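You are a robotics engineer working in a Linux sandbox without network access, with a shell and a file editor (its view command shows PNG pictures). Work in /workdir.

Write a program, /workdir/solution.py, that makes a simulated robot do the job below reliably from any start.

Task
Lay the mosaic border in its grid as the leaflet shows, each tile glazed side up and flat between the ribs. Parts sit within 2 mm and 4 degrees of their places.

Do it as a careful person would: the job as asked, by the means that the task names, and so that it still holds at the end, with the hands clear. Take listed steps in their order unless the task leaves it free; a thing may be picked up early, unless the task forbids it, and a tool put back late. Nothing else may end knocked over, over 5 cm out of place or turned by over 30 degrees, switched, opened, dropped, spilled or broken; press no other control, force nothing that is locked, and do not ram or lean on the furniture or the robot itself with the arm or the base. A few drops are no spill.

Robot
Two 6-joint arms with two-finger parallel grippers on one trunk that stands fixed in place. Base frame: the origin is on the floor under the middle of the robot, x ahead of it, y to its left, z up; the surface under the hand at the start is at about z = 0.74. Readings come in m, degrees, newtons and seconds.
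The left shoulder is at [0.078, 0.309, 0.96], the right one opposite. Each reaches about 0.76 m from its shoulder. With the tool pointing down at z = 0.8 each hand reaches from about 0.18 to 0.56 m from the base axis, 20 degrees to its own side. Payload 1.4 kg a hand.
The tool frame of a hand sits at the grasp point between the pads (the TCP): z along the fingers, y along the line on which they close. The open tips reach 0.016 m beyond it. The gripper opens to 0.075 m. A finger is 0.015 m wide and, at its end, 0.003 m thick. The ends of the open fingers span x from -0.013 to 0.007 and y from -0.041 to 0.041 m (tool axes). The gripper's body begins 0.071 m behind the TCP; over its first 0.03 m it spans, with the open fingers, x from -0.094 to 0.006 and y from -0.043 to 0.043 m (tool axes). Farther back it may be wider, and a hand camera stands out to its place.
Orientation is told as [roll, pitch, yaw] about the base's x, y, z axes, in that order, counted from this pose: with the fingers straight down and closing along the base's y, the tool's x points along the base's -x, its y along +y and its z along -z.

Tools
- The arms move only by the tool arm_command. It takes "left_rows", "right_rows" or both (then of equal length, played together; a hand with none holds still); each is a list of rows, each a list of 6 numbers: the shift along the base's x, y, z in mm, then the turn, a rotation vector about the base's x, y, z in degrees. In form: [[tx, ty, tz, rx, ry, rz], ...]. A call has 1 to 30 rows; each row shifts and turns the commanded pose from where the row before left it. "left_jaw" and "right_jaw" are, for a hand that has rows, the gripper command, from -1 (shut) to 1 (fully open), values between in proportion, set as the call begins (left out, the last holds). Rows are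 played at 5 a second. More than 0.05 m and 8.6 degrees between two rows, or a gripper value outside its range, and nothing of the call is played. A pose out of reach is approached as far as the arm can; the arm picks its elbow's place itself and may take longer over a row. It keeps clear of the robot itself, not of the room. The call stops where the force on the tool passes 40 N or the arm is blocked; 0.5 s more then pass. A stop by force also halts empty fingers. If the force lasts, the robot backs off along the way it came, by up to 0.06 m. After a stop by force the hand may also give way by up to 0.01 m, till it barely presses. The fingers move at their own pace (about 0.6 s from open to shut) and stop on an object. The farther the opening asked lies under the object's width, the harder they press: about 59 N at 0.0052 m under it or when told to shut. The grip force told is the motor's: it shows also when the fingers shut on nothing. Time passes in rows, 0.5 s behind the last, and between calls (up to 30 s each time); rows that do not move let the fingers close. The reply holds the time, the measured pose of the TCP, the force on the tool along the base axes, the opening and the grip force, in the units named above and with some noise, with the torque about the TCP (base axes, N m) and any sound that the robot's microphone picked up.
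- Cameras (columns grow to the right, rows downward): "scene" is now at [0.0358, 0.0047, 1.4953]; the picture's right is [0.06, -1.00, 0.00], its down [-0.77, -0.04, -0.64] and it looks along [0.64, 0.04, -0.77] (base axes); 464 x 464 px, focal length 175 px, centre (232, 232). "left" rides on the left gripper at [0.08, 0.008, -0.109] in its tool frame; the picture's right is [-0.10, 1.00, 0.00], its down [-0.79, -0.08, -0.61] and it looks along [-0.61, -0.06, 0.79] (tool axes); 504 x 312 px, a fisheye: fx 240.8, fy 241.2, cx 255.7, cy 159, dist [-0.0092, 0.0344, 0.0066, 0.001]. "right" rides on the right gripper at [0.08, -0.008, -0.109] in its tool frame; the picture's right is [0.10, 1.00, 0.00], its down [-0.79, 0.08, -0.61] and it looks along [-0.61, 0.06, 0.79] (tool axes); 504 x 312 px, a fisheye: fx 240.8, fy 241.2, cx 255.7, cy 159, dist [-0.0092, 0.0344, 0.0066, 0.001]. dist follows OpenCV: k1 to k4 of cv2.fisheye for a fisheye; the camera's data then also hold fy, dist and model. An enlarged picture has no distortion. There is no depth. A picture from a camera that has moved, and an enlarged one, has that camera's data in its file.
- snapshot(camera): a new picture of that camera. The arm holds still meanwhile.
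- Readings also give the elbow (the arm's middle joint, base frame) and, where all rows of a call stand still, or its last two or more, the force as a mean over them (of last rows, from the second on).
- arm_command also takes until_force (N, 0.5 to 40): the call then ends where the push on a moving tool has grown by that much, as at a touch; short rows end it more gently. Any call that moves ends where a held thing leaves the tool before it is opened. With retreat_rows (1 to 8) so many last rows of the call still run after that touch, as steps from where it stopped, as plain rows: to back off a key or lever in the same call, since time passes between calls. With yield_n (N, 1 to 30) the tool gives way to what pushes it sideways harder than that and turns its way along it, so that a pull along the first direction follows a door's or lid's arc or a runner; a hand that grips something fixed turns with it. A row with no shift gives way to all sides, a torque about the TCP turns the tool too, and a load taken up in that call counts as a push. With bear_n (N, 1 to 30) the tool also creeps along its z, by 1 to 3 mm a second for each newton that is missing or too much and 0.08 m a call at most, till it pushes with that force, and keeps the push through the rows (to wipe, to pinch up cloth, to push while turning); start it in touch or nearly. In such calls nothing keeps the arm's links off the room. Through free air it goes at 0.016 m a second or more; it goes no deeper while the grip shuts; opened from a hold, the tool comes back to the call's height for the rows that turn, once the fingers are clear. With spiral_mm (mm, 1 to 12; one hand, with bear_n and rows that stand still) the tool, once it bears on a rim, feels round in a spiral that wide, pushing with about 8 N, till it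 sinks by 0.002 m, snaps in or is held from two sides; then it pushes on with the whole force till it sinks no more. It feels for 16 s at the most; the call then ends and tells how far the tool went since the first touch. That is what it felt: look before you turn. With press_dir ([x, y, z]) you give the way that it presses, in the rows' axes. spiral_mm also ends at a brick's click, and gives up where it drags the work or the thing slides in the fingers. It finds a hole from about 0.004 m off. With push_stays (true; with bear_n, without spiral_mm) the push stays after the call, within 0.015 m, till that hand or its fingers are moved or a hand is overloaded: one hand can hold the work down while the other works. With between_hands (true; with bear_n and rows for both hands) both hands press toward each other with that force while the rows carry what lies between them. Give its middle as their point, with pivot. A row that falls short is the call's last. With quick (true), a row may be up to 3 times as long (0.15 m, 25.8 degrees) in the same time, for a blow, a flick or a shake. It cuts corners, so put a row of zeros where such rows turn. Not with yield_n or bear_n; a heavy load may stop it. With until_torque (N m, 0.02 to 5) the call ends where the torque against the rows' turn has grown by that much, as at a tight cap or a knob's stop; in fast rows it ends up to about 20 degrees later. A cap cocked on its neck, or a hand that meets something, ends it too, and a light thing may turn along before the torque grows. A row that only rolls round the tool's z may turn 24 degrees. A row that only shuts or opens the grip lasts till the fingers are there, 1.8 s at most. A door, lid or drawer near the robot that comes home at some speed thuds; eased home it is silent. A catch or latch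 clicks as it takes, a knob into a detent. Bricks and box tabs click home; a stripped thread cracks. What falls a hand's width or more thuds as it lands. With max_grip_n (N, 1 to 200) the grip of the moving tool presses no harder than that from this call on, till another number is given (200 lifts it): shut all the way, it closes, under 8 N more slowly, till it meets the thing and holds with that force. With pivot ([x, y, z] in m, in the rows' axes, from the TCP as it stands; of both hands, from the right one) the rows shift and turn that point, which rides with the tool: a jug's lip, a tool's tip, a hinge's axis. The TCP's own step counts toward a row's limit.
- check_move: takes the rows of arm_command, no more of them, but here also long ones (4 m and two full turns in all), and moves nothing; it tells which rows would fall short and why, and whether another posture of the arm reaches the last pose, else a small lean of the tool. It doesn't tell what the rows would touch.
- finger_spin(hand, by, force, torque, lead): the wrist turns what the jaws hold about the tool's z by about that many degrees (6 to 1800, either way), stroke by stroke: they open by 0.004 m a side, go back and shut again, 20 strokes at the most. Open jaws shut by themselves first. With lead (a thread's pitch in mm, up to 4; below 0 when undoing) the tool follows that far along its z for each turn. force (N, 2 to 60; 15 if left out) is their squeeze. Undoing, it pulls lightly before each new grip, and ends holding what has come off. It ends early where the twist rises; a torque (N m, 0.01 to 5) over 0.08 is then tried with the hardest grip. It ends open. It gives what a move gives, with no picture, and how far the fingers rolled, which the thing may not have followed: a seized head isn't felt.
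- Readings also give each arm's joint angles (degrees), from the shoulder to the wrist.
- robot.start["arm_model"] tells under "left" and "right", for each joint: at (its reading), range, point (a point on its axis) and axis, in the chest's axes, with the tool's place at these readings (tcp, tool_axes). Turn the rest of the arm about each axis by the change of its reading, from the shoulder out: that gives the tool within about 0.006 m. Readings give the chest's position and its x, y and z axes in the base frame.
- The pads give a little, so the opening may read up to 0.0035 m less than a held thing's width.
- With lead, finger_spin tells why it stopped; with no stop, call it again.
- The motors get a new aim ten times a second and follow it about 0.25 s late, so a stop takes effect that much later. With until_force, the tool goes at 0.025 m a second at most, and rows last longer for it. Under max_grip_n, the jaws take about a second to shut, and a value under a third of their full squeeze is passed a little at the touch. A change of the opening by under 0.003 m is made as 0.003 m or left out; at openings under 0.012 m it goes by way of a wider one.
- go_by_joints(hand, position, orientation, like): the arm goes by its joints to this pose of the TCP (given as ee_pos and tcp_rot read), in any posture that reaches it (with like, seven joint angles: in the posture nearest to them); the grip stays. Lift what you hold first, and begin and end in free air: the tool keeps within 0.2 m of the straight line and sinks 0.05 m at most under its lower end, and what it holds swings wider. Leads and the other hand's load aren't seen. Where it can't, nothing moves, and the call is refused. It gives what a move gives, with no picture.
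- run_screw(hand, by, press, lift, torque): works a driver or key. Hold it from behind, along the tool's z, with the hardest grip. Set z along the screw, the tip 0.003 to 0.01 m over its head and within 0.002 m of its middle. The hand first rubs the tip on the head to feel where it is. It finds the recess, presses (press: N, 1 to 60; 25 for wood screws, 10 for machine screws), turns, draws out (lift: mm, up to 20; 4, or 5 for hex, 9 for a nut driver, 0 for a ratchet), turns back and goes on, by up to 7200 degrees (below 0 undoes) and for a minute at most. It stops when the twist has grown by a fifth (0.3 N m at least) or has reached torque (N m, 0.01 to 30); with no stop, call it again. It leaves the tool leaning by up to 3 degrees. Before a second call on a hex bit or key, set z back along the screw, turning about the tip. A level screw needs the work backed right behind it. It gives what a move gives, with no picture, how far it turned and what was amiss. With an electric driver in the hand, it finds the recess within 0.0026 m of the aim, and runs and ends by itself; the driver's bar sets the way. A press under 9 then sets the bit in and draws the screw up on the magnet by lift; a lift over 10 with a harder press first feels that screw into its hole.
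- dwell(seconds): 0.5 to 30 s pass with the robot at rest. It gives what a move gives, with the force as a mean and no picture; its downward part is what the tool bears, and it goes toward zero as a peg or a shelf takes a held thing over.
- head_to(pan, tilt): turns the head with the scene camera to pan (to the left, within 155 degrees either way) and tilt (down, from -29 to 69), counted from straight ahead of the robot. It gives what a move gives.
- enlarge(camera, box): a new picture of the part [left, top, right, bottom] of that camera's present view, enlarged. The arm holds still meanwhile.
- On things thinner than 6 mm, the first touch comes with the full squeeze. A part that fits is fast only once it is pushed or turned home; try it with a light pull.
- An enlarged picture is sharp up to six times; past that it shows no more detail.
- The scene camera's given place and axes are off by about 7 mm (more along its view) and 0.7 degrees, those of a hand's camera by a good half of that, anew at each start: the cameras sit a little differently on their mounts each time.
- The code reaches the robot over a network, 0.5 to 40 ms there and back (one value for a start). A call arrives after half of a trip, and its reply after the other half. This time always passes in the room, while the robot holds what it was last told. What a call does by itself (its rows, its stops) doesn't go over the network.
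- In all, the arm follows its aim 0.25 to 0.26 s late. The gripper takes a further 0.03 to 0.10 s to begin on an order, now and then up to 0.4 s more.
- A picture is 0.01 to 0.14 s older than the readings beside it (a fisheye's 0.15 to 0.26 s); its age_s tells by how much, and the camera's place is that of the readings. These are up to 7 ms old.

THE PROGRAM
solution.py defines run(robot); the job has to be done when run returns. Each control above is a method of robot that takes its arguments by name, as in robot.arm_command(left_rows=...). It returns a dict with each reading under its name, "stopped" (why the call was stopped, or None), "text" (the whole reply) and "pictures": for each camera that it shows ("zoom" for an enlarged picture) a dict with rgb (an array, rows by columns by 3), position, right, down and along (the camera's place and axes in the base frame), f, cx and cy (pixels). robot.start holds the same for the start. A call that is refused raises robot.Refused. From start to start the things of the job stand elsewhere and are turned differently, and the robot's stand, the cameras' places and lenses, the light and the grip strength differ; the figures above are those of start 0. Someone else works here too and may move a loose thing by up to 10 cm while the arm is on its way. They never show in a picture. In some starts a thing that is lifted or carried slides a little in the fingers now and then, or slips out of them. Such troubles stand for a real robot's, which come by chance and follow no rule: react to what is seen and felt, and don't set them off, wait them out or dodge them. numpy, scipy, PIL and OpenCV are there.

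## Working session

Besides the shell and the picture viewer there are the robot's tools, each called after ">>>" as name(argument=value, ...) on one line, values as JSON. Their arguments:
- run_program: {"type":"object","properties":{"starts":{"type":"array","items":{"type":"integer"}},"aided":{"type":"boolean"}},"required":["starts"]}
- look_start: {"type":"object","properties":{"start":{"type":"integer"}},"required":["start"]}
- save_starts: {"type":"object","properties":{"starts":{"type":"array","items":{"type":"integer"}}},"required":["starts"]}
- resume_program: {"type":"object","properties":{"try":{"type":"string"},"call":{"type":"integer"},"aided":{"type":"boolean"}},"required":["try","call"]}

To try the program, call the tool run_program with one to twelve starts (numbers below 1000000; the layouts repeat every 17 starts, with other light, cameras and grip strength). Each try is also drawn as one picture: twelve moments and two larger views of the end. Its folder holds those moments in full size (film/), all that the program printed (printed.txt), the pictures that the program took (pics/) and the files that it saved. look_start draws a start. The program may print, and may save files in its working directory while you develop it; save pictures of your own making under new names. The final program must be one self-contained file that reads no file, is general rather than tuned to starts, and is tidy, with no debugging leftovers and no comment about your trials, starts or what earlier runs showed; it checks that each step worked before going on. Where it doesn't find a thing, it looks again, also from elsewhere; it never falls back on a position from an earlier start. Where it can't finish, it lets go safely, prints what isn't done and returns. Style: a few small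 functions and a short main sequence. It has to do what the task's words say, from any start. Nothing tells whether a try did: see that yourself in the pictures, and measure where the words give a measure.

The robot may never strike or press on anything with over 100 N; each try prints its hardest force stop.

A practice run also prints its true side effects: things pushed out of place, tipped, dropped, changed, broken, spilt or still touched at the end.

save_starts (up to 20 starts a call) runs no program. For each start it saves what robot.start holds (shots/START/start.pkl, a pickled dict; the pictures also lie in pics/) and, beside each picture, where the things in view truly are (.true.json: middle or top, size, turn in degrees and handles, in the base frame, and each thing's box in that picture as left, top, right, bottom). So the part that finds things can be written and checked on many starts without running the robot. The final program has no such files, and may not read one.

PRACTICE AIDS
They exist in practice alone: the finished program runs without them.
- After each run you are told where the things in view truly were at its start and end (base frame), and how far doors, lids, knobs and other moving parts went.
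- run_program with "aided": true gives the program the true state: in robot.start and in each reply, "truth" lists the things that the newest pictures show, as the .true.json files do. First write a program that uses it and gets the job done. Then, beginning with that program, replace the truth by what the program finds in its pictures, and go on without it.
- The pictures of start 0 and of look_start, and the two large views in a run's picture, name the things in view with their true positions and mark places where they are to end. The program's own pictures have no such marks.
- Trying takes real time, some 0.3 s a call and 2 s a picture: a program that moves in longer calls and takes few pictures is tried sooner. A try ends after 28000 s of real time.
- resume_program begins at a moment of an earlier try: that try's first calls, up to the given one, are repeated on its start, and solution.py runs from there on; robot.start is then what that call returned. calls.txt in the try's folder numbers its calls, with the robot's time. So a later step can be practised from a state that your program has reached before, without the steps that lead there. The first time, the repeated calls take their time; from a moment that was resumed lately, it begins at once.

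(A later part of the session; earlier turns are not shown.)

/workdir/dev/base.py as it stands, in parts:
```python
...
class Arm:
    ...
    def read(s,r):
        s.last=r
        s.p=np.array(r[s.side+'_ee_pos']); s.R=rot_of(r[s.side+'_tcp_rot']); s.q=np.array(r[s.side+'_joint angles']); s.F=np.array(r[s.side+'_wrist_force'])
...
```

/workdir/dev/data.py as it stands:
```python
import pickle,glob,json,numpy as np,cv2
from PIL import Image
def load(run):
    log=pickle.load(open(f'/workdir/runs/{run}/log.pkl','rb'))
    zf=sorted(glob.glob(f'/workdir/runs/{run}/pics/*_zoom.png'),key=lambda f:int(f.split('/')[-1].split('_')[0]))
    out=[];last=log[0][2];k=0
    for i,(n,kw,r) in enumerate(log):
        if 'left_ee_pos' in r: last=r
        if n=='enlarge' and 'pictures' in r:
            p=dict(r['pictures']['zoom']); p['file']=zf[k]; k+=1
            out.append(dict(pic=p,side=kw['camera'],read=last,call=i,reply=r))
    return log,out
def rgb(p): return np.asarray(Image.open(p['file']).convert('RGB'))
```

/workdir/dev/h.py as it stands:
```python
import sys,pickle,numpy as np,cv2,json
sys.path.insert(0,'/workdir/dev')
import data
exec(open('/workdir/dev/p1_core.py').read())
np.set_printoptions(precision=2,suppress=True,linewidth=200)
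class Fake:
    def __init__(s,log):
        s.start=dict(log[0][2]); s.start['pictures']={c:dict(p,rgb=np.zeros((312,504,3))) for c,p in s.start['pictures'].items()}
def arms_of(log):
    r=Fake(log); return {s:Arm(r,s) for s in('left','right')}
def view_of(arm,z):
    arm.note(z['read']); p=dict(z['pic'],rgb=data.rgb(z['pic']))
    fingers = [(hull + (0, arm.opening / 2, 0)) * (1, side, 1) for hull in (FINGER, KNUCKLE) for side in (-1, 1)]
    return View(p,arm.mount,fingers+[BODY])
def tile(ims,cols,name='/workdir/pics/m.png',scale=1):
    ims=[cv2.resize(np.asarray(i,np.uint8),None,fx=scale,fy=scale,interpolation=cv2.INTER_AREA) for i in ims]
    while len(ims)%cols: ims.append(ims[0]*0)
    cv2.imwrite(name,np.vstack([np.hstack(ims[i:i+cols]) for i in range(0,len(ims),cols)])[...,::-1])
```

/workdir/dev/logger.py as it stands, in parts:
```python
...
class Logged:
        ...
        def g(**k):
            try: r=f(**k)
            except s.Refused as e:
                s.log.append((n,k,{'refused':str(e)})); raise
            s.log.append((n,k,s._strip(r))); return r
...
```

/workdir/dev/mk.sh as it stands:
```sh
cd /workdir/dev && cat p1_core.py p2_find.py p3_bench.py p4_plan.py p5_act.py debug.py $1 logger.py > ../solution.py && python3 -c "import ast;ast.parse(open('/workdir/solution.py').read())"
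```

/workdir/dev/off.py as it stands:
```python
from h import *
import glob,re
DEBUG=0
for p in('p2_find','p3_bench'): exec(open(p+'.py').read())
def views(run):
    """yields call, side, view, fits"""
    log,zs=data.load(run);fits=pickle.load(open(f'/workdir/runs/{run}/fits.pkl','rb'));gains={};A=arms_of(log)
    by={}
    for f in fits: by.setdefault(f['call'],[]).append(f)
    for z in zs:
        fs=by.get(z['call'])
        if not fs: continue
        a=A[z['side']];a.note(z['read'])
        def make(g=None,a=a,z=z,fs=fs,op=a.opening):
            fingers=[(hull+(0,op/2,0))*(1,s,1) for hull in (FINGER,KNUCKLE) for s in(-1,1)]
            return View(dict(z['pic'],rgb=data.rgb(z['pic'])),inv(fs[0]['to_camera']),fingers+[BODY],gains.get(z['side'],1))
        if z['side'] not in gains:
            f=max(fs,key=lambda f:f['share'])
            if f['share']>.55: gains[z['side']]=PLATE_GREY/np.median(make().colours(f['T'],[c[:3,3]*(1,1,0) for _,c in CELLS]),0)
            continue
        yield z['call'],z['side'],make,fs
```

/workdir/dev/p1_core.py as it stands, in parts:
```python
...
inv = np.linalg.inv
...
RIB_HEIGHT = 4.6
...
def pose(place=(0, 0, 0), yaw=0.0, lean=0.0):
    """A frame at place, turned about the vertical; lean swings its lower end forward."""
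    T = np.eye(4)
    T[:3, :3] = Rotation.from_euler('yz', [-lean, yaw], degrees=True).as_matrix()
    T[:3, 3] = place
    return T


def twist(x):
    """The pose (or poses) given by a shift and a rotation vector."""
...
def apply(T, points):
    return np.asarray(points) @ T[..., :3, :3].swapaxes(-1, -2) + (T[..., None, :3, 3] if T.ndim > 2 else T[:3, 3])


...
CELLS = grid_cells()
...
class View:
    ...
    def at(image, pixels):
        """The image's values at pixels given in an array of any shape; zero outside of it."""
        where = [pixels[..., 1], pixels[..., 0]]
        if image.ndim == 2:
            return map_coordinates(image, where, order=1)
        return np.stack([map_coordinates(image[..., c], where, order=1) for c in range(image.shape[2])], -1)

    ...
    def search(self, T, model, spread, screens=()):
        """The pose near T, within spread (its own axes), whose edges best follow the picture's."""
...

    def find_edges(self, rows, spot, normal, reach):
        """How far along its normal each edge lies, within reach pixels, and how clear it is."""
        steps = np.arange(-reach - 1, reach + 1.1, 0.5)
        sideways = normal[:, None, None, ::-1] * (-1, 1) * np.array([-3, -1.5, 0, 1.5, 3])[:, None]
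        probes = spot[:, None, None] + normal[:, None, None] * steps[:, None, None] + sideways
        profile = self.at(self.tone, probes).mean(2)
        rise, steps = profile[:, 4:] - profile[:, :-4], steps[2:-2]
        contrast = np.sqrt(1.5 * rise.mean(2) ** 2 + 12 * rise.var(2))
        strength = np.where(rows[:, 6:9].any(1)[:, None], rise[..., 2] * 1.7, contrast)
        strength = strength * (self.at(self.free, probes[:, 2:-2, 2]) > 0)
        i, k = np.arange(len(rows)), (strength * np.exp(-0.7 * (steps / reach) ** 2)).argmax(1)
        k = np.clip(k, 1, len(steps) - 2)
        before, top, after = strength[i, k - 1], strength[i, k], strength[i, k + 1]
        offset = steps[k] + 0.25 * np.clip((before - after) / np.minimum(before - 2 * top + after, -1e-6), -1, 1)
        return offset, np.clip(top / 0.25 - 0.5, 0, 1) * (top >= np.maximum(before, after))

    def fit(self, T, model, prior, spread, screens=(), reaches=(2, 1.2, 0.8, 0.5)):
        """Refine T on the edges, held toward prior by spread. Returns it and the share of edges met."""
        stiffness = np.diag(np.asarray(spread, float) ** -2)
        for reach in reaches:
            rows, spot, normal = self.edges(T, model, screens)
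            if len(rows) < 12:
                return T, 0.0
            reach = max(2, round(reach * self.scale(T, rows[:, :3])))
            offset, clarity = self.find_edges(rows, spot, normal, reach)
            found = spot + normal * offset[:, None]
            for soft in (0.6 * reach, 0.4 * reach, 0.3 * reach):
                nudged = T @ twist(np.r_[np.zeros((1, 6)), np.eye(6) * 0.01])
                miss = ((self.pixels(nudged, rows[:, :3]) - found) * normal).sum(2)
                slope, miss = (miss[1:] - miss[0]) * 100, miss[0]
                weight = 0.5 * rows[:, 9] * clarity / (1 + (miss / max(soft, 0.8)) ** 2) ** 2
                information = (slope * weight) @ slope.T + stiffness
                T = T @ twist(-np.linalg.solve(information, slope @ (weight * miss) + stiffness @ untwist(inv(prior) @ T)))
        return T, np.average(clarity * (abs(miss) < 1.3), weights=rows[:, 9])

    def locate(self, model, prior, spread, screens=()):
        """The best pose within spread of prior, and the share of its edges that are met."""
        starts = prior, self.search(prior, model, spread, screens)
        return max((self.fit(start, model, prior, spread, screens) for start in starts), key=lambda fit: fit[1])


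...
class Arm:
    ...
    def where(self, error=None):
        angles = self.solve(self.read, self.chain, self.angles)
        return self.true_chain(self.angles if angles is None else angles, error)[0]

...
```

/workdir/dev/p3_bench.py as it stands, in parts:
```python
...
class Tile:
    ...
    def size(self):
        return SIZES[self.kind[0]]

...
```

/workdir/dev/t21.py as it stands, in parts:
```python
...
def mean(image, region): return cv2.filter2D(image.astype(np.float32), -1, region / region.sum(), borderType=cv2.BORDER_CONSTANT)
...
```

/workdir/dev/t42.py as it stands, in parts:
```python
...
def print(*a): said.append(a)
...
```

```bash
cd /workdir/dev && python3 - <<'E'
s=open('p1_core.py').read()
old=s[s.index("    def find_edges(self"):s.index("    def fit(self")]
new='''    def find_edges(self, rows, spot, normal, reach):
        """How far along its normal each edge lies, within reach pixels, and how clear it is."""
        steps = np.arange(-reach - 1.5, reach + 1.6, 0.5)
        sideways = normal[:, None, None, ::-1] * (-1, 1) * np.array([-3, -1.5, 0, 1.5, 3])[:, None]
        probes = spot[:, None, None] + normal[:, None, None] * steps[:, None, None] + sideways
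        profile = self.at(self.tone, probes).mean(2)
        rise, steps = profile[:, 4:] - profile[:, :-4], steps[3:-3]
        contrast = np.sqrt(1.5 * rise.mean(2) ** 2 + 12 * rise.var(2))
        strength = np.where(rows[:, 6:9].any(1)[:, None], rise[..., 2] * 1.7, contrast)
        strength = strength * (self.at(self.free, probes[:, 2:-2, 2]) > 0)
        before, top, after = strength[:, :-2], strength[:, 1:-1], strength[:, 2:]
        offsets = steps + 0.25 * np.clip((before - after) / np.minimum(before - 2 * top + after, -1e-6), -1, 1)
        peaks = top * (top >= np.maximum(before, after))
        best = np.arange(len(rows)), (peaks * np.exp(-0.7 * (steps / reach) ** 2)).argmax(1)
        return offsets[best], np.clip(peaks[best] / 0.25 - 0.5, 0, 1)

'''
s=s.replace(old,new)
open('p1_core.py','w').write(s)
E
cat > t69.py <<'E'
# true and false shares with the present code
from off import *
import sys
rng=np.random.default_rng(1);S={}
def add(k,*v): S.setdefault(k,[]).append(v)
for d in sorted(glob.glob(sys.argv[1])):
    run=d.split('/')[-1];txt=open(d+'/debug.txt').read()
    for call,side,make,fs in views(run):
        lines=re.findall(rf"^{call} +(\w+) (.*)",txt,re.M)
        if not lines: continue
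        what=lines[0][0];f=max(fs[:2],key=lambda f:f['share'])
        t=Tile(('narrow' if f['size'] is not None and f['size'][1]<30 else 'square',''),None)
        if what=='tile' and f['spread'][0]==3 and rng.random()<.25:
            v=make();add('pick true',v.locate(t.edges,f['prior'],f['spread'],f['screens'])[1],run,call)
            a=rng.uniform(0,360);r=rng.uniform(20,50);off=pose(apply(pose(yaw=a),(r,0,0)),rng.normal()*5)
            T,s=v.locate(t.edges,f['T']@off,f['spread'],f['screens']);add('pick moved',s,run,call,r,np.linalg.norm((inv(f['T'])@T)[:3,3]))
        elif what=='tile' and f['spread'][0]==2 and rng.random()<.25:
            v=make();add('gripped true',v.locate(t.edges,f['prior'],f['spread'],f['screens'])[1],run,call)
        elif what in('held','grid') and call>40 and rng.random()<.15:
            v=make();g=max([f for f in fs if f['name']=='grid_edges'] or [None],key=lambda f:f and f['share'])
            if what=='held': add('held true',v.locate(t.edges,f['prior'],f['spread'])[1],run,call)
            if g:
                sp=(4,4,4,.8,.8,.8);add('grid true',v.locate(grid_edges,g['prior'],sp,g['screens'])[1],run,call)
                a=rng.uniform(0,360);r=rng.uniform(12,80);off=pose(apply(pose(yaw=a),(r,0,0)),rng.normal()*3)
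                M=g['T']@off@inv(g['T'])
                T,s=v.locate(grid_edges,M@g['T'],sp,[(M@b,z) for b,z in g['screens'][:-1]]+g['screens'][-1:]);add('grid moved',s,run,call,r,np.linalg.norm((inv(g['T'])@T)[:3,3]))
        elif what=='LAID' and len(fs)==9 and run>'028':
            cell=int(lines[0][1].split()[0])
            if cell in(7,14) or rng.random()>.5: continue
            v=make();rel=inv(CELLS[cell][1])@CELLS[cell+1][1];t=Tile((CELLS[cell+1][0],''),None);sh=[]
            pitch,roll=np.degrees(RIB_HEIGHT/t.size[:2])
            for x,y in product((0,-1,1),repeat=2):
                rest=fs[0]['prior']@rel@twist((2.2*x,2.2*y,RIB_HEIGHT/2*(abs(x)+abs(y)),roll*y*(not x),-pitch*x*(not y),0))
                sh.append(v.fit(rest,t.rim,rest,f['spread'],reaches=(1.5,1,.8))[1])
            add('rim empty flat',sh[0],run,call);add('rim empty any',max(sh),run,call)
        elif what=='INSPECT':
            v=make();r=[]
            for j in range(0,len(fs),2):
                t=Tile(('narrow' if fs[j]['size'][1]<30 else 'square',''),None);r.append(round(float(v.locate(t.edges,fs[j]['prior'],fs[j]['spread'])[1]),2))
            print(run,call,lines[0][1],r)
pickle.dump(S,open(sys.argv[2],'wb'))
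E
(python3 t69.py '/workdir/runs/02[68]_start*' /tmp/v_a.pkl &  python3 t69.py '/workdir/runs/027_start*' /tmp/v_b.pkl; wait) 2>&1 | sed "s/'//g;s/  */ /g" | cut -c1-200 | tail -70
```

```text
026_start201 54 (narrow, yellow) [ 405.78 -227. 751.93 -1.03 1.88 1.79] [0.33, 0.58] 0.98 False (truth, [0.421, -0.224, 0.754], -87.0, 0) [0.61, 0.97]
026_start201 56 (square, yellow) [ 502.77 -154.53 751.23 -0.75 0.03 -29.82] [0.8] 0.94 False (truth, [0.515, -0.151, 0.754], 151.0, 0) [0.89]
026_start201 58 (narrow, red) [ 408.12 -142.67 752.61 -0.02 -0.11 0.05] [0.89, 0.43] 0.93 False (truth, [0.421, -0.142, 0.754], -90.0, 0) [1.0, 0.5]
026_start201 72 (square, red) [576.09 -11.07 753.92 0.09 0.59 78.78] [0.09, 0.65] 0.86 False (truth, [0.588, -0.004, 0.754], -100.0, 0) [0.29, 0.91]
026_start201 121 (narrow, red) [409.57 401.89 755.56 0.52 0.77 -10.23] [0.86] 0.94 False (truth, [0.415, 0.402, 0.754], 81.0, 0) [0.97]
026_start202 286 (narrow, green) [363.24 -32.36 746.34 0.48 -1.1 -0.83] [0.75, 0.65] 0.93 False (truth, [0.348, -0.008, 0.745], -91.0, 0) [1.0, 1.0]
026_start206 171 (square, red) [492.15 -53.4 767.9 -4.46 5.42 -87.58] [0.76] 0.98 True (truth, [0.485, -0.046, 0.766], -88.0, 6) [0.95]
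028_start300 81 (square, green) [ 590.72 -188.78 753.66 -0.64 -0.77 0.01] [0.84, 0.53] 0.93 False (truth, [0.589, -0.174, 0.754], -91.0, 0) [0.99, 0.56]
028_start300 98 (narrow, green) [590.11 340.54 754.13 -0.33 1.3 0.29] [0.57, 0.9] 0.82 False (truth, [0.589, 0.352, 0.754], -90.0, 0) [0.56, 0.97]
028_start300 120 (square, green) [506.38 423.86 753.65 0.64 0.04 -88.07] [0.81] 0.93 False (truth, [0.505, 0.434, 0.754], -89.0, 0) [0.92]
028_start301 364 (square, brown) [570.89 131.64 752.88 0.23 0.36 -2.72] [0.89] 0.89 False (truth, [0.566, 0.129, 0.754], -4.0, 0) [0.96]
028_start302 68 (square, red) [585.38 -73.17 753.95 -0.29 0.21 2.02] [0.87] 0.93 False (truth, [0.587, -0.07, 0.754], -87.0, 0) [0.95]
028_start302 90 (narrow, black) [585.25 28.64 755.06 0.16 0.72 1.09] [0.78] 0.91 False (truth, [0.587, 0.03, 0.754], -87.0, 0) [0.86]
028_start302 261 (narrow, yellow) [ 412.28 -277.27 752.49 -0.29 0.86 1.9 ] [0.86] 0.96 False (truth, [0.422, -0.275, 0.754], -87.0, 0) [1.0]
028_start303 53 (square, yellow) [ 502.28 -155.06 751.48 -0.93 -0.97 -119.6 ] [0.67] 0.93 False (truth, [0.515, -0.151, 0.754], 151.0, 0) [0.9]
028_start303 55 (narrow, red) [ 408.07 -143.88 752.54 -0.4 -0.51 0.2 ] [0.84, 0.41] 0.88 False (truth, [0.421, -0.142, 0.754], -90.0, 0) [1.0, 0.51]
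028_start303 69 (square, red) [577.39 -11.53 753.62 0.53 0.15 79.03] [0.09, 0.63] 0.89 False (truth, [0.588, -0.004, 0.754], -100.0, 0) [0.28, 0.93]
028_start303 75 (narrow, black) [387.9 46.77 767.67 -0.31 1.03 -90.39] [0.38] 0.75 True (truth, [0.421, -0.142, 0.754], -90.0, 0) [0.77]
028_start303 98 (narrow, black) [579.29 73.93 754.43 0.34 -0.26 2.71] [0.86] 0.87 False (truth, [0.587, 0.08, 0.754], -87.0, 0) [0.97]
028_start303 122 (narrow, red) [408.89 400.13 754.78 0.6 0.9 -10.12] [0.91] 0.95 False (truth, [0.415, 0.402, 0.754], 81.0, 0) [0.97]
027_start207 68 (square, red) [569.03 -9. 753.73 -0.25 0.03 89.82] [0.74] 0.92 False (truth, [0.587, -0.02, 0.754], -87.0, 0) [0.91]
027_start207 333 (square, green) [ 558.85 -212.41 752.52 -0.56 0.65 -93.04] [0.9] 0.88 False (truth, [0.586, -0.223, 0.754], -90.0, 0) [0.95]
027_start207 446 (narrow, red) [ 412.65 -209.02 753.32 0.46 1.07 170.48] [0.97] 0.93 False (truth, [0.441, -0.228, 0.754], -97.0, 0) [1.0]
027_start207 515 (square, yellow) [ 480.66 -125.51 752.48 -0.36 0.24 -0.91] [0.93] 1.0 False (truth, [0.503, -0.14, 0.754], -88.0, 0) [1.0]
027_start208 47 (narrow, red) [417.27 -79.64 754.77 -1.44 0.33 45.26] [0.9, 0.24] 0.9 False (truth, [0.43, -0.094, 0.754], -44.0, 0) [0.99, 0.34]
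027_start208 61 (square, red) [573.62 37.97 757.22 0.82 -0.14 0.1 ] [0.35, 0.65] 0.97 False (truth, [0.587, 0.02, 0.754], -89.0, 0) [0.58, 0.95]
027_start208 114 (narrow, red) [427.45 442.44 753.9 0.25 -0.38 -4.83] [0.79] 0.95 False (truth, [0.435, 0.429, 0.754], -94.0, 0) [0.89]
027_start212 87 (square, yellow) [485.38 56.84 765.37 -1.96 2.29 -89.99] [0.81] 1.0 True (truth, [0.488, 0.058, 0.764], -90.0, 0) [0.9]
027_start212 523 (narrow, red) [ 455.6 -380.86 753.37 -0.81 -0.64 -13.61] [0.88] 0.92 False (truth, [0.459, -0.378, 0.754], -103.0, 0) [0.92]
027_start213 308 (square, green) [ 523.62 -208.81 753.12 -0.41 0.27 -89.34] [0.88] 0.84 False (truth, [0.542, -0.202, 0.754], -86.0, 0) [0.97]
027_start214 54 (square, yellow) [ 508.37 -248.67 752.48 -0.53 0.21 0.89] [0.71] 0.97 False (truth, [0.505, -0.242, 0.754], -89.0, 0) [0.99]
027_start215 83 (square, green) [ 592.92 -189.75 753.08 -0.55 -2.14 -0.01] [0.88, 0.37] 0.87 False (truth, [0.589, -0.174, 0.754], -91.0, 0) [0.96, 0.56]
027_start215 100 (narrow, green) [589.08 342.27 754.09 0.04 1.37 0.58] [0.84] 0.81 False (truth, [0.589, 0.352, 0.754], -90.0, 0) [0.97]
```

```bash
cd /workdir/dev && cat > t70.py <<'E'
from h import *
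S={}
for f in('a','b'):
    for k,v in pickle.load(open(f'/tmp/v_{f}.pkl','rb')).items(): S.setdefault(k,[]).extend(v)
for k,v in S.items():
    if 'moved' in k: v=[x for x in v if x[4]>4]
    print(k,len(v),np.percentile([x[0] for x in v],[0,1,5,25,50,75,95,99,100]))
    w=sorted(v,key=lambda x:x[0]);print('    ',[tuple(round(float(y),2) if not isinstance(y,(str,int)) else y for y in x) for x in (w[:4] if 'true' in k else w[-5:])])
E
python3 t70.py
```

```text
gripped true 92 [0.55 0.59 0.65 0.81 0.85 0.9  1.   1.   1.  ]
     [(0.55, '027_start208', 390), (0.59, '027_start208', 411), (0.61, '027_start210', 311), (0.61, '027_start208', 332)]
pick true 243 [0.32 0.75 0.81 0.88 0.9  0.95 1.   1.   1.  ]
     [(0.32, '028_start301', 356), (0.74, '027_start212', 367), (0.75, '027_start210', 241), (0.75, '027_start209', 450)]
pick moved 243 [0.   0.   0.04 0.21 0.31 0.42 0.57 0.7  0.76]
     [(0.67, '027_start216', 83, 21.99, 12.54), (0.7, '027_start213', 85, 32.11, 28.04), (0.7, '026_start200', 426, 32.05, 27.2), (0.75, '027_start209', 229, 22.07, 11.68), (0.76, '027_start208', 295, 26.34, 7.52)]
grid true 245 [0.75 0.78 0.81 0.89 0.93 0.96 0.99 1.   1.  ]
     [(0.75, '027_start214', 226), (0.75, '027_start215', 683), (0.77, '027_start211', 104), (0.78, '027_start213', 104)]
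grid moved 223 [0.09 0.11 0.14 0.23 0.33 0.49 0.74 0.88 0.94]
     [(0.85, '027_start216', 179, 58.48, 56.96), (0.87, '027_start213', 344, 58.04, 53.58), (0.89, '026_start200', 554, 50.22, 56.35), (0.93, '027_start212', 243, 47.33, 56.92), (0.94, '027_start212', 251, 54.11, 57.03)]
held true 204 [0.7  0.77 0.8  0.84 0.85 0.88 0.94 1.   1.  ]
     [(0.7, '027_start216', 322), (0.73, '028_start305', 88), (0.77, '027_start212', 243), (0.77, '027_start207', 106)]
rim empty flat 46 [0.01 0.02 0.03 0.1  0.18 0.36 0.5  0.57 0.59]
     [(0.47, '028_start305', 343), (0.49, '028_start302', 580), (0.51, '028_start304', 354), (0.56, '028_start303', 534), (0.59, '028_start300', 440)]
rim empty any 46 [0.05 0.07 0.1  0.15 0.38 0.49 0.53 0.57 0.59]
     [(0.51, '028_start301', 351), (0.52, '028_start304', 354), (0.53, '028_start305', 123), (0.56, '028_start303', 534), (0.59, '028_start300', 440)]
```

```bash
cd /workdir/dev && ls -d ../runs/02[0-5]* | tr '\n' ' '; cat > t71.py <<'E'
from off import *
import sys
for d in sorted(glob.glob(sys.argv[1]+'/fits.pkl')):
    d=d[:-9];run=d.split('/')[-1]
    try: txt=open(d+'/debug.txt').read()
    except: continue
    stray=False
    for call,side,make,fs in views(run):
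        lines=re.findall(rf"^{call} +(\w+) (.*)",txt,re.M)
        if not lines: continue
        what=lines[0][0]
        if what=='INSPECT':
            v=make();r=[]
            for j in range(0,len(fs),2):
                t=Tile(('narrow' if fs[j]['size'][1]<30 else 'square',''),None);r.append(round(float(v.locate(t.edges,fs[j]['prior'],fs[j]['spread'])[1]),2))
            print('%.2f'%max(r),run[:3],run[9:],call,re.sub(r"\[ *(\S+)\.\d* +(\S+)\.\d* +(\S+)\.\d* ",r"[\1 \2 \3 ",lines[0][1],count=1).replace("truth",""),r)
        elif what=='LAID' and len(fs)==9 and not re.search(r"0\.764\]",lines[0][1]):
            v=make();t=Tile(('narrow' if fs[0]['size'][1]<30 else 'square',''),None)
            sh=[v.fit(f['prior'],t.rim,f['prior'],f['spread'],reaches=(1.5,1,.8))[1] for f in fs]
            print('RIM',run[:3],run[9:],call,lines[0][1].replace('truth',''),np.array(sh))
E
(python3 t71.py '/workdir/runs/02[0-3]_start*' > /tmp/i1.txt &  python3 t71.py '/workdir/runs/02[4-5]_start*' > /tmp/i2.txt; wait); cat /tmp/i1.txt /tmp/i2.txt | sed "s/'//g;s/  */ /g;s/, /,/g" | sort > /tmp/i.txt; wc -l /tmp/i.txt; head -40 /tmp/i.txt | cut -c1-170; grep RIM /tmp/i.txt | cut -c1-170
```

```text
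../runs/020_start2 ../runs/020_start9 ../runs/021_start5 ../runs/022_start4 ../runs/022_start7 ../runs/023_start4 ../runs/023_start7 ../runs/024_start7 ../runs/025_start200 ../runs/025_start201 ../runs/025_start202 ../runs/025_start203 ../runs/025_start204 ../runs/025_start205 193 /tmp/i.txt
0.19 022 4 1206 (narrow,green) [520 92 754 -0.23 -0.07 51.51] [0.07,0.1,0.08,0.05] True (,[0.535,0.089,0.764],88.0,28) [0.18,0.19,0.17,0.18]
0.21 022 4 1460 (narrow,green) [513 87 774 1.05 7.27 61.6 ] [0.07,0.07,0.07,0.08] True (,[0.537,0.089,0.764],88.0,27) [0.19,0.19,0.21,0.2]
0.22 022 4 651 (narrow,green) [521 98 753 -0.14 0.38 51.92] [0.08,0.08,0.04,0.07] True (,[0.532,0.089,0.765],88.0,30) [0.21,0.22,0.18,0.18]
0.23 022 4 546 (narrow,green) [507 105 760 7.99 -2.59 130.23] [0.06,0.06,0.12,0.05] True (,[0.491,0.097,0.764],178.0,0) [0.08,0.22,0.23,0.17]
0.24 022 4 1072 (narrow,green) [524 93 742 -0.01 2.04 51.19] [0.08,0.07,0.07,0.05] True (,[0.535,0.089,0.764],88.0,28) [0.2,0.19,0.14,0.24]
0.24 022 4 1446 (narrow,green) [526 89 745 -0.04 -0.96 56.96] [0.1,0.07,0.06,0.06] True (,[0.537,0.089,0.764],88.0,27) [0.19,0.19,0.24,0.24]
0.24 022 4 919 (narrow,green) [508 87 764 -0.25 -0.2 51.02] [0.08,0.07,0.13,0.08] True (,[0.492,0.097,0.764],178.0,0) [0.2,0.19,0.19,0.24]
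0.27 022 4 1282 (narrow,green) [509 91 763 -0.06 -0.2 57.23] [0.08,0.07,0.09,0.07] True (,[0.491,0.096,0.764],178.0,0) [0.15,0.21,0.19,0.27]
0.27 022 4 424 (narrow,green) [522 82 745 0.5 -0.58 56.44] [0.13,0.09,0.09,0.09] True (,[0.526,0.087,0.767],88.0,36) [0.27,0.21,0.23,0.25]
0.28 022 4 1374 (narrow,green) [504 91 772 -0.34 -1.36 57.1 ] [0.1,0.07,0.06,0.11] True (,[0.492,0.096,0.764],178.0,0) [0.17,0.17,0.24,0.28]
0.28 022 4 1456 (narrow,green) [515 106 775 -0.86 14.05 62.26] [0.06,0.05,0.08,0.11] True (,[0.492,0.096,0.764],178.0,0) [0.19,0.21,0.2,0.28]
0.28 022 4 643 (narrow,green) [520 88 742 -2.14 8.46 57.97] [0.1,0.08,0.09,0.06] True (,[0.532,0.089,0.765],88.0,30) [0.2,0.19,0.27,0.28]
0.30 022 4 1336 (narrow,green) [515 105 776 0.46 12.22 66.01] [0.11,0.12,0.06,0.12] True (,[0.492,0.096,0.764],178.0,0) [0.16,0.26,0.18,0.3]
0.31 022 4 1262 (narrow,green) [531 87 748 1.46 2.07 59.36] [0.1,0.07,0.05,0.04] True (,[0.536,0.089,0.764],88.0,27) [0.21,0.22,0.16,0.31]
0.31 022 4 526 (narrow,green) [516 88 754 -1.21 -0.06 57.78] [0.07,0.12,0.09,0.07] True (,[0.526,0.087,0.767],88.0,36) [0.31,0.25,0.26,0.21]
0.31 022 4 759 (narrow,green) [521 86 744 0.29 0.43 57.93] [0.14,0.08,0.1,0.13] True (,[0.532,0.089,0.765],88.0,30) [0.22,0.2,0.31,0.31]
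0.33 022 4 1136 (narrow,green) [523 106 766 0.15 10.46 57.13] [0.03,0.06,0.07,0.07] True (,[0.535,0.089,0.764],88.0,28) [0.13,0.12,0.2,0.33]
0.35 022 4 639 (narrow,green) [522 93 742 -2.42 5.17 54.4 ] [0.11,0.06,0.06,0.06] True (,[0.532,0.089,0.765],88.0,30) [0.23,0.2,0.17,0.35]
0.35 022 4 992 (narrow,green) [511 89 776 -2.96 7.59 65.16] [0.09,0.06,0.07,0.12] True (,[0.491,0.097,0.764],178.0,0) [0.18,0.2,0.21,0.35]
0.36 022 4 562 (narrow,green) [525 83 745 0.03 0.26 63.62] [0.14,0.11,0.1,0.11] True (,[0.526,0.087,0.767],88.0,36) [0.25,0.23,0.36,0.29]
0.36 022 4 665 (narrow,green) [522 99 742 -1.96 2.84 60.49] [0.13,0.1,0.06,0.06] True (,[0.532,0.089,0.765],88.0,30) [0.22,0.15,0.21,0.36]
0.36 022 4 909 (narrow,green) [514 106 774 -4.25 10.09 61.07] [0.05,0.09,0.1,0.16] True (,[0.492,0.097,0.764],178.0,0) [0.21,0.26,0.25,0.36]
0.37 022 4 755 (narrow,green) [510 86 775 -2.4 11.54 63.11] [0.12,0.07,0.15,0.17] True (,[0.492,0.097,0.764],178.0,0) [0.24,0.37,0.27,0.36]
0.37 022 4 797 (narrow,green) [511 90 775 -6.76 15.23 66.83] [0.09,0.12,0.11,0.23] True (,[0.492,0.097,0.764],178.0,0) [0.22,0.22,0.24,0.37]
0.37 022 4 809 (narrow,green) [522 89 764 -9.54 19.31 55.1 ] [0.09,0.07,0.2,0.12] True (,[0.534,0.089,0.765],88.0,29) [0.31,0.29,0.37,0.27]
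0.38 022 4 1226 (narrow,green) [512 90 776 -7.75 11.86 66.74] [0.07,0.07,0.03,0.2] True (,[0.535,0.089,0.764],88.0,28) [0.2,0.2,0.19,0.38]
0.38 022 4 1294 (narrow,green) [512 88 776 -5.72 12.19 64.8 ] [0.09,0.09,0.06,0.16] True (,[0.491,0.096,0.764],178.0,0) [0.17,0.22,0.19,0.38]
0.38 022 4 923 (narrow,green) [513 105 777 -4.67 13.49 68.32] [0.11,0.09,0.09,0.24] True (,[0.492,0.097,0.764],178.0,0) [0.18,0.22,0.3,0.38]
0.39 022 4 1090 (narrow,green) [524 86 744 -0.54 1.19 58.46] [0.14,0.09,0.09,0.07] True (,[0.535,0.089,0.764],88.0,28) [0.3,0.21,0.39,0.37]
0.39 022 4 1104 (narrow,green) [525 83 744 0.43 -0.33 57.12] [0.09,0.07,0.08,0.08] True (,[0.535,0.089,0.764],88.0,28) [0.18,0.22,0.19,0.39]
0.39 022 4 819 (narrow,green) [519 98 753 1.3 0.49 57.25] [0.07,0.08,0.07,0.06] True (,[0.534,0.089,0.765],88.0,29) [0.21,0.17,0.15,0.39]
0.40 022 4 801 (narrow,green) [512 103 777 -3.72 11.66 66.94] [0.12,0.09,0.05,0.15] True (,[0.492,0.097,0.764],178.0,0) [0.22,0.21,0.37,0.4]
0.41 022 4 1200 (narrow,green) [512 98 776 -10.78 12.4 67.11] [0.07,0.08,0.06,0.19] True (,[0.491,0.097,0.764],178.0,0) [0.16,0.16,0.15,0.41]
0.42 022 4 1068 (narrow,green) [516 107 775 -5.51 10.94 69.46] [0.09,0.13,0.1,0.14] True (,[0.535,0.089,0.764],88.0,28) [0.23,0.26,0.32,0.42]
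0.42 022 4 1268 (narrow,green) [514 103 776 -7.13 12.56 66.82] [0.06,0.06,0.05,0.2] True (,[0.491,0.096,0.764],178.0,0) [0.2,0.18,0.24,0.42]
0.42 022 4 438 (narrow,green) [517 103 765 0.78 16.98 71.63] [0.04,0.07,0.22,0.08] True (,[0.526,0.087,0.767],88.0,36) [0.1,0.22,0.42,0.25]
0.44 022 4 1222 (narrow,green) [511 99 777 -10.67 9.09 71.51] [0.12,0.13,0.13,0.22] True (,[0.491,0.097,0.764],178.0,0) [0.28,0.23,0.31,0.44]
0.45 022 4 915 (narrow,green) [510 84 777 -5.16 12.32 71.36] [0.22,0.17,0.09,0.34] True (,[0.492,0.097,0.764],178.0,0) [0.34,0.31,0.21,0.45]
0.46 022 4 962 (narrow,green) [514 95 776 -9.46 11.88 66.84] [0.08,0.05,0.05,0.16] True (,[0.535,0.089,0.764],88.0,28) [0.2,0.25,0.25,0.46]
0.47 022 4 1346 (narrow,green) [515 104 774 -6.32 17.52 68.89] [0.08,0.15,0.22,0.27] True (,[0.492,0.096,0.764],178.0,0) [0.33,0.46,0.47,0.47]
RIM 021 5 223 3 (1,0) 0.48 0.89 (,[0.49,-0.007,0.766],-89.0,6) [0.48 0.17 0.18 0.17 0.51 0.53 0.93 0.43 0.5 ]
RIM 022 4 138 1 (-1,0) 0.44 0.91 (,[0.493,0.213,0.766],-92.0,6) [0.49 0.2 0.33 0.92 0.86 0.89 0.3 0.33 0.35]
RIM 023 4 132 1 (-1,1) 0.44 0.87 (,[0.494,0.213,0.766],-94.0,6) [0.5 0.21 0.29 0.91 0.89 0.89 0.3 0.62 0.66]
RIM 023 4 245 3 (1,0) 0.47 0.72 (,[0.495,0.136,0.766],-91.0,6) [0.48 0.18 0.15 0.1 0.47 0.49 0.9 0.46 0.49]
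RIM 023 7 707 11 (0,-1) 0.14 0.96 (,[0.437,-0.017,0.766],-92.0,6) [0.26 1. 0.14 0.17 0.48 0.36 0.14 0.29 0.08]
RIM 023 7 784 12 (-1,0) 0.49 0.89 (,[0.433,-0.052,0.766],-92.0,6) [0.5 0.31 0.27 0.95 0.89 0.9 0.11 0.19 0.19]
```

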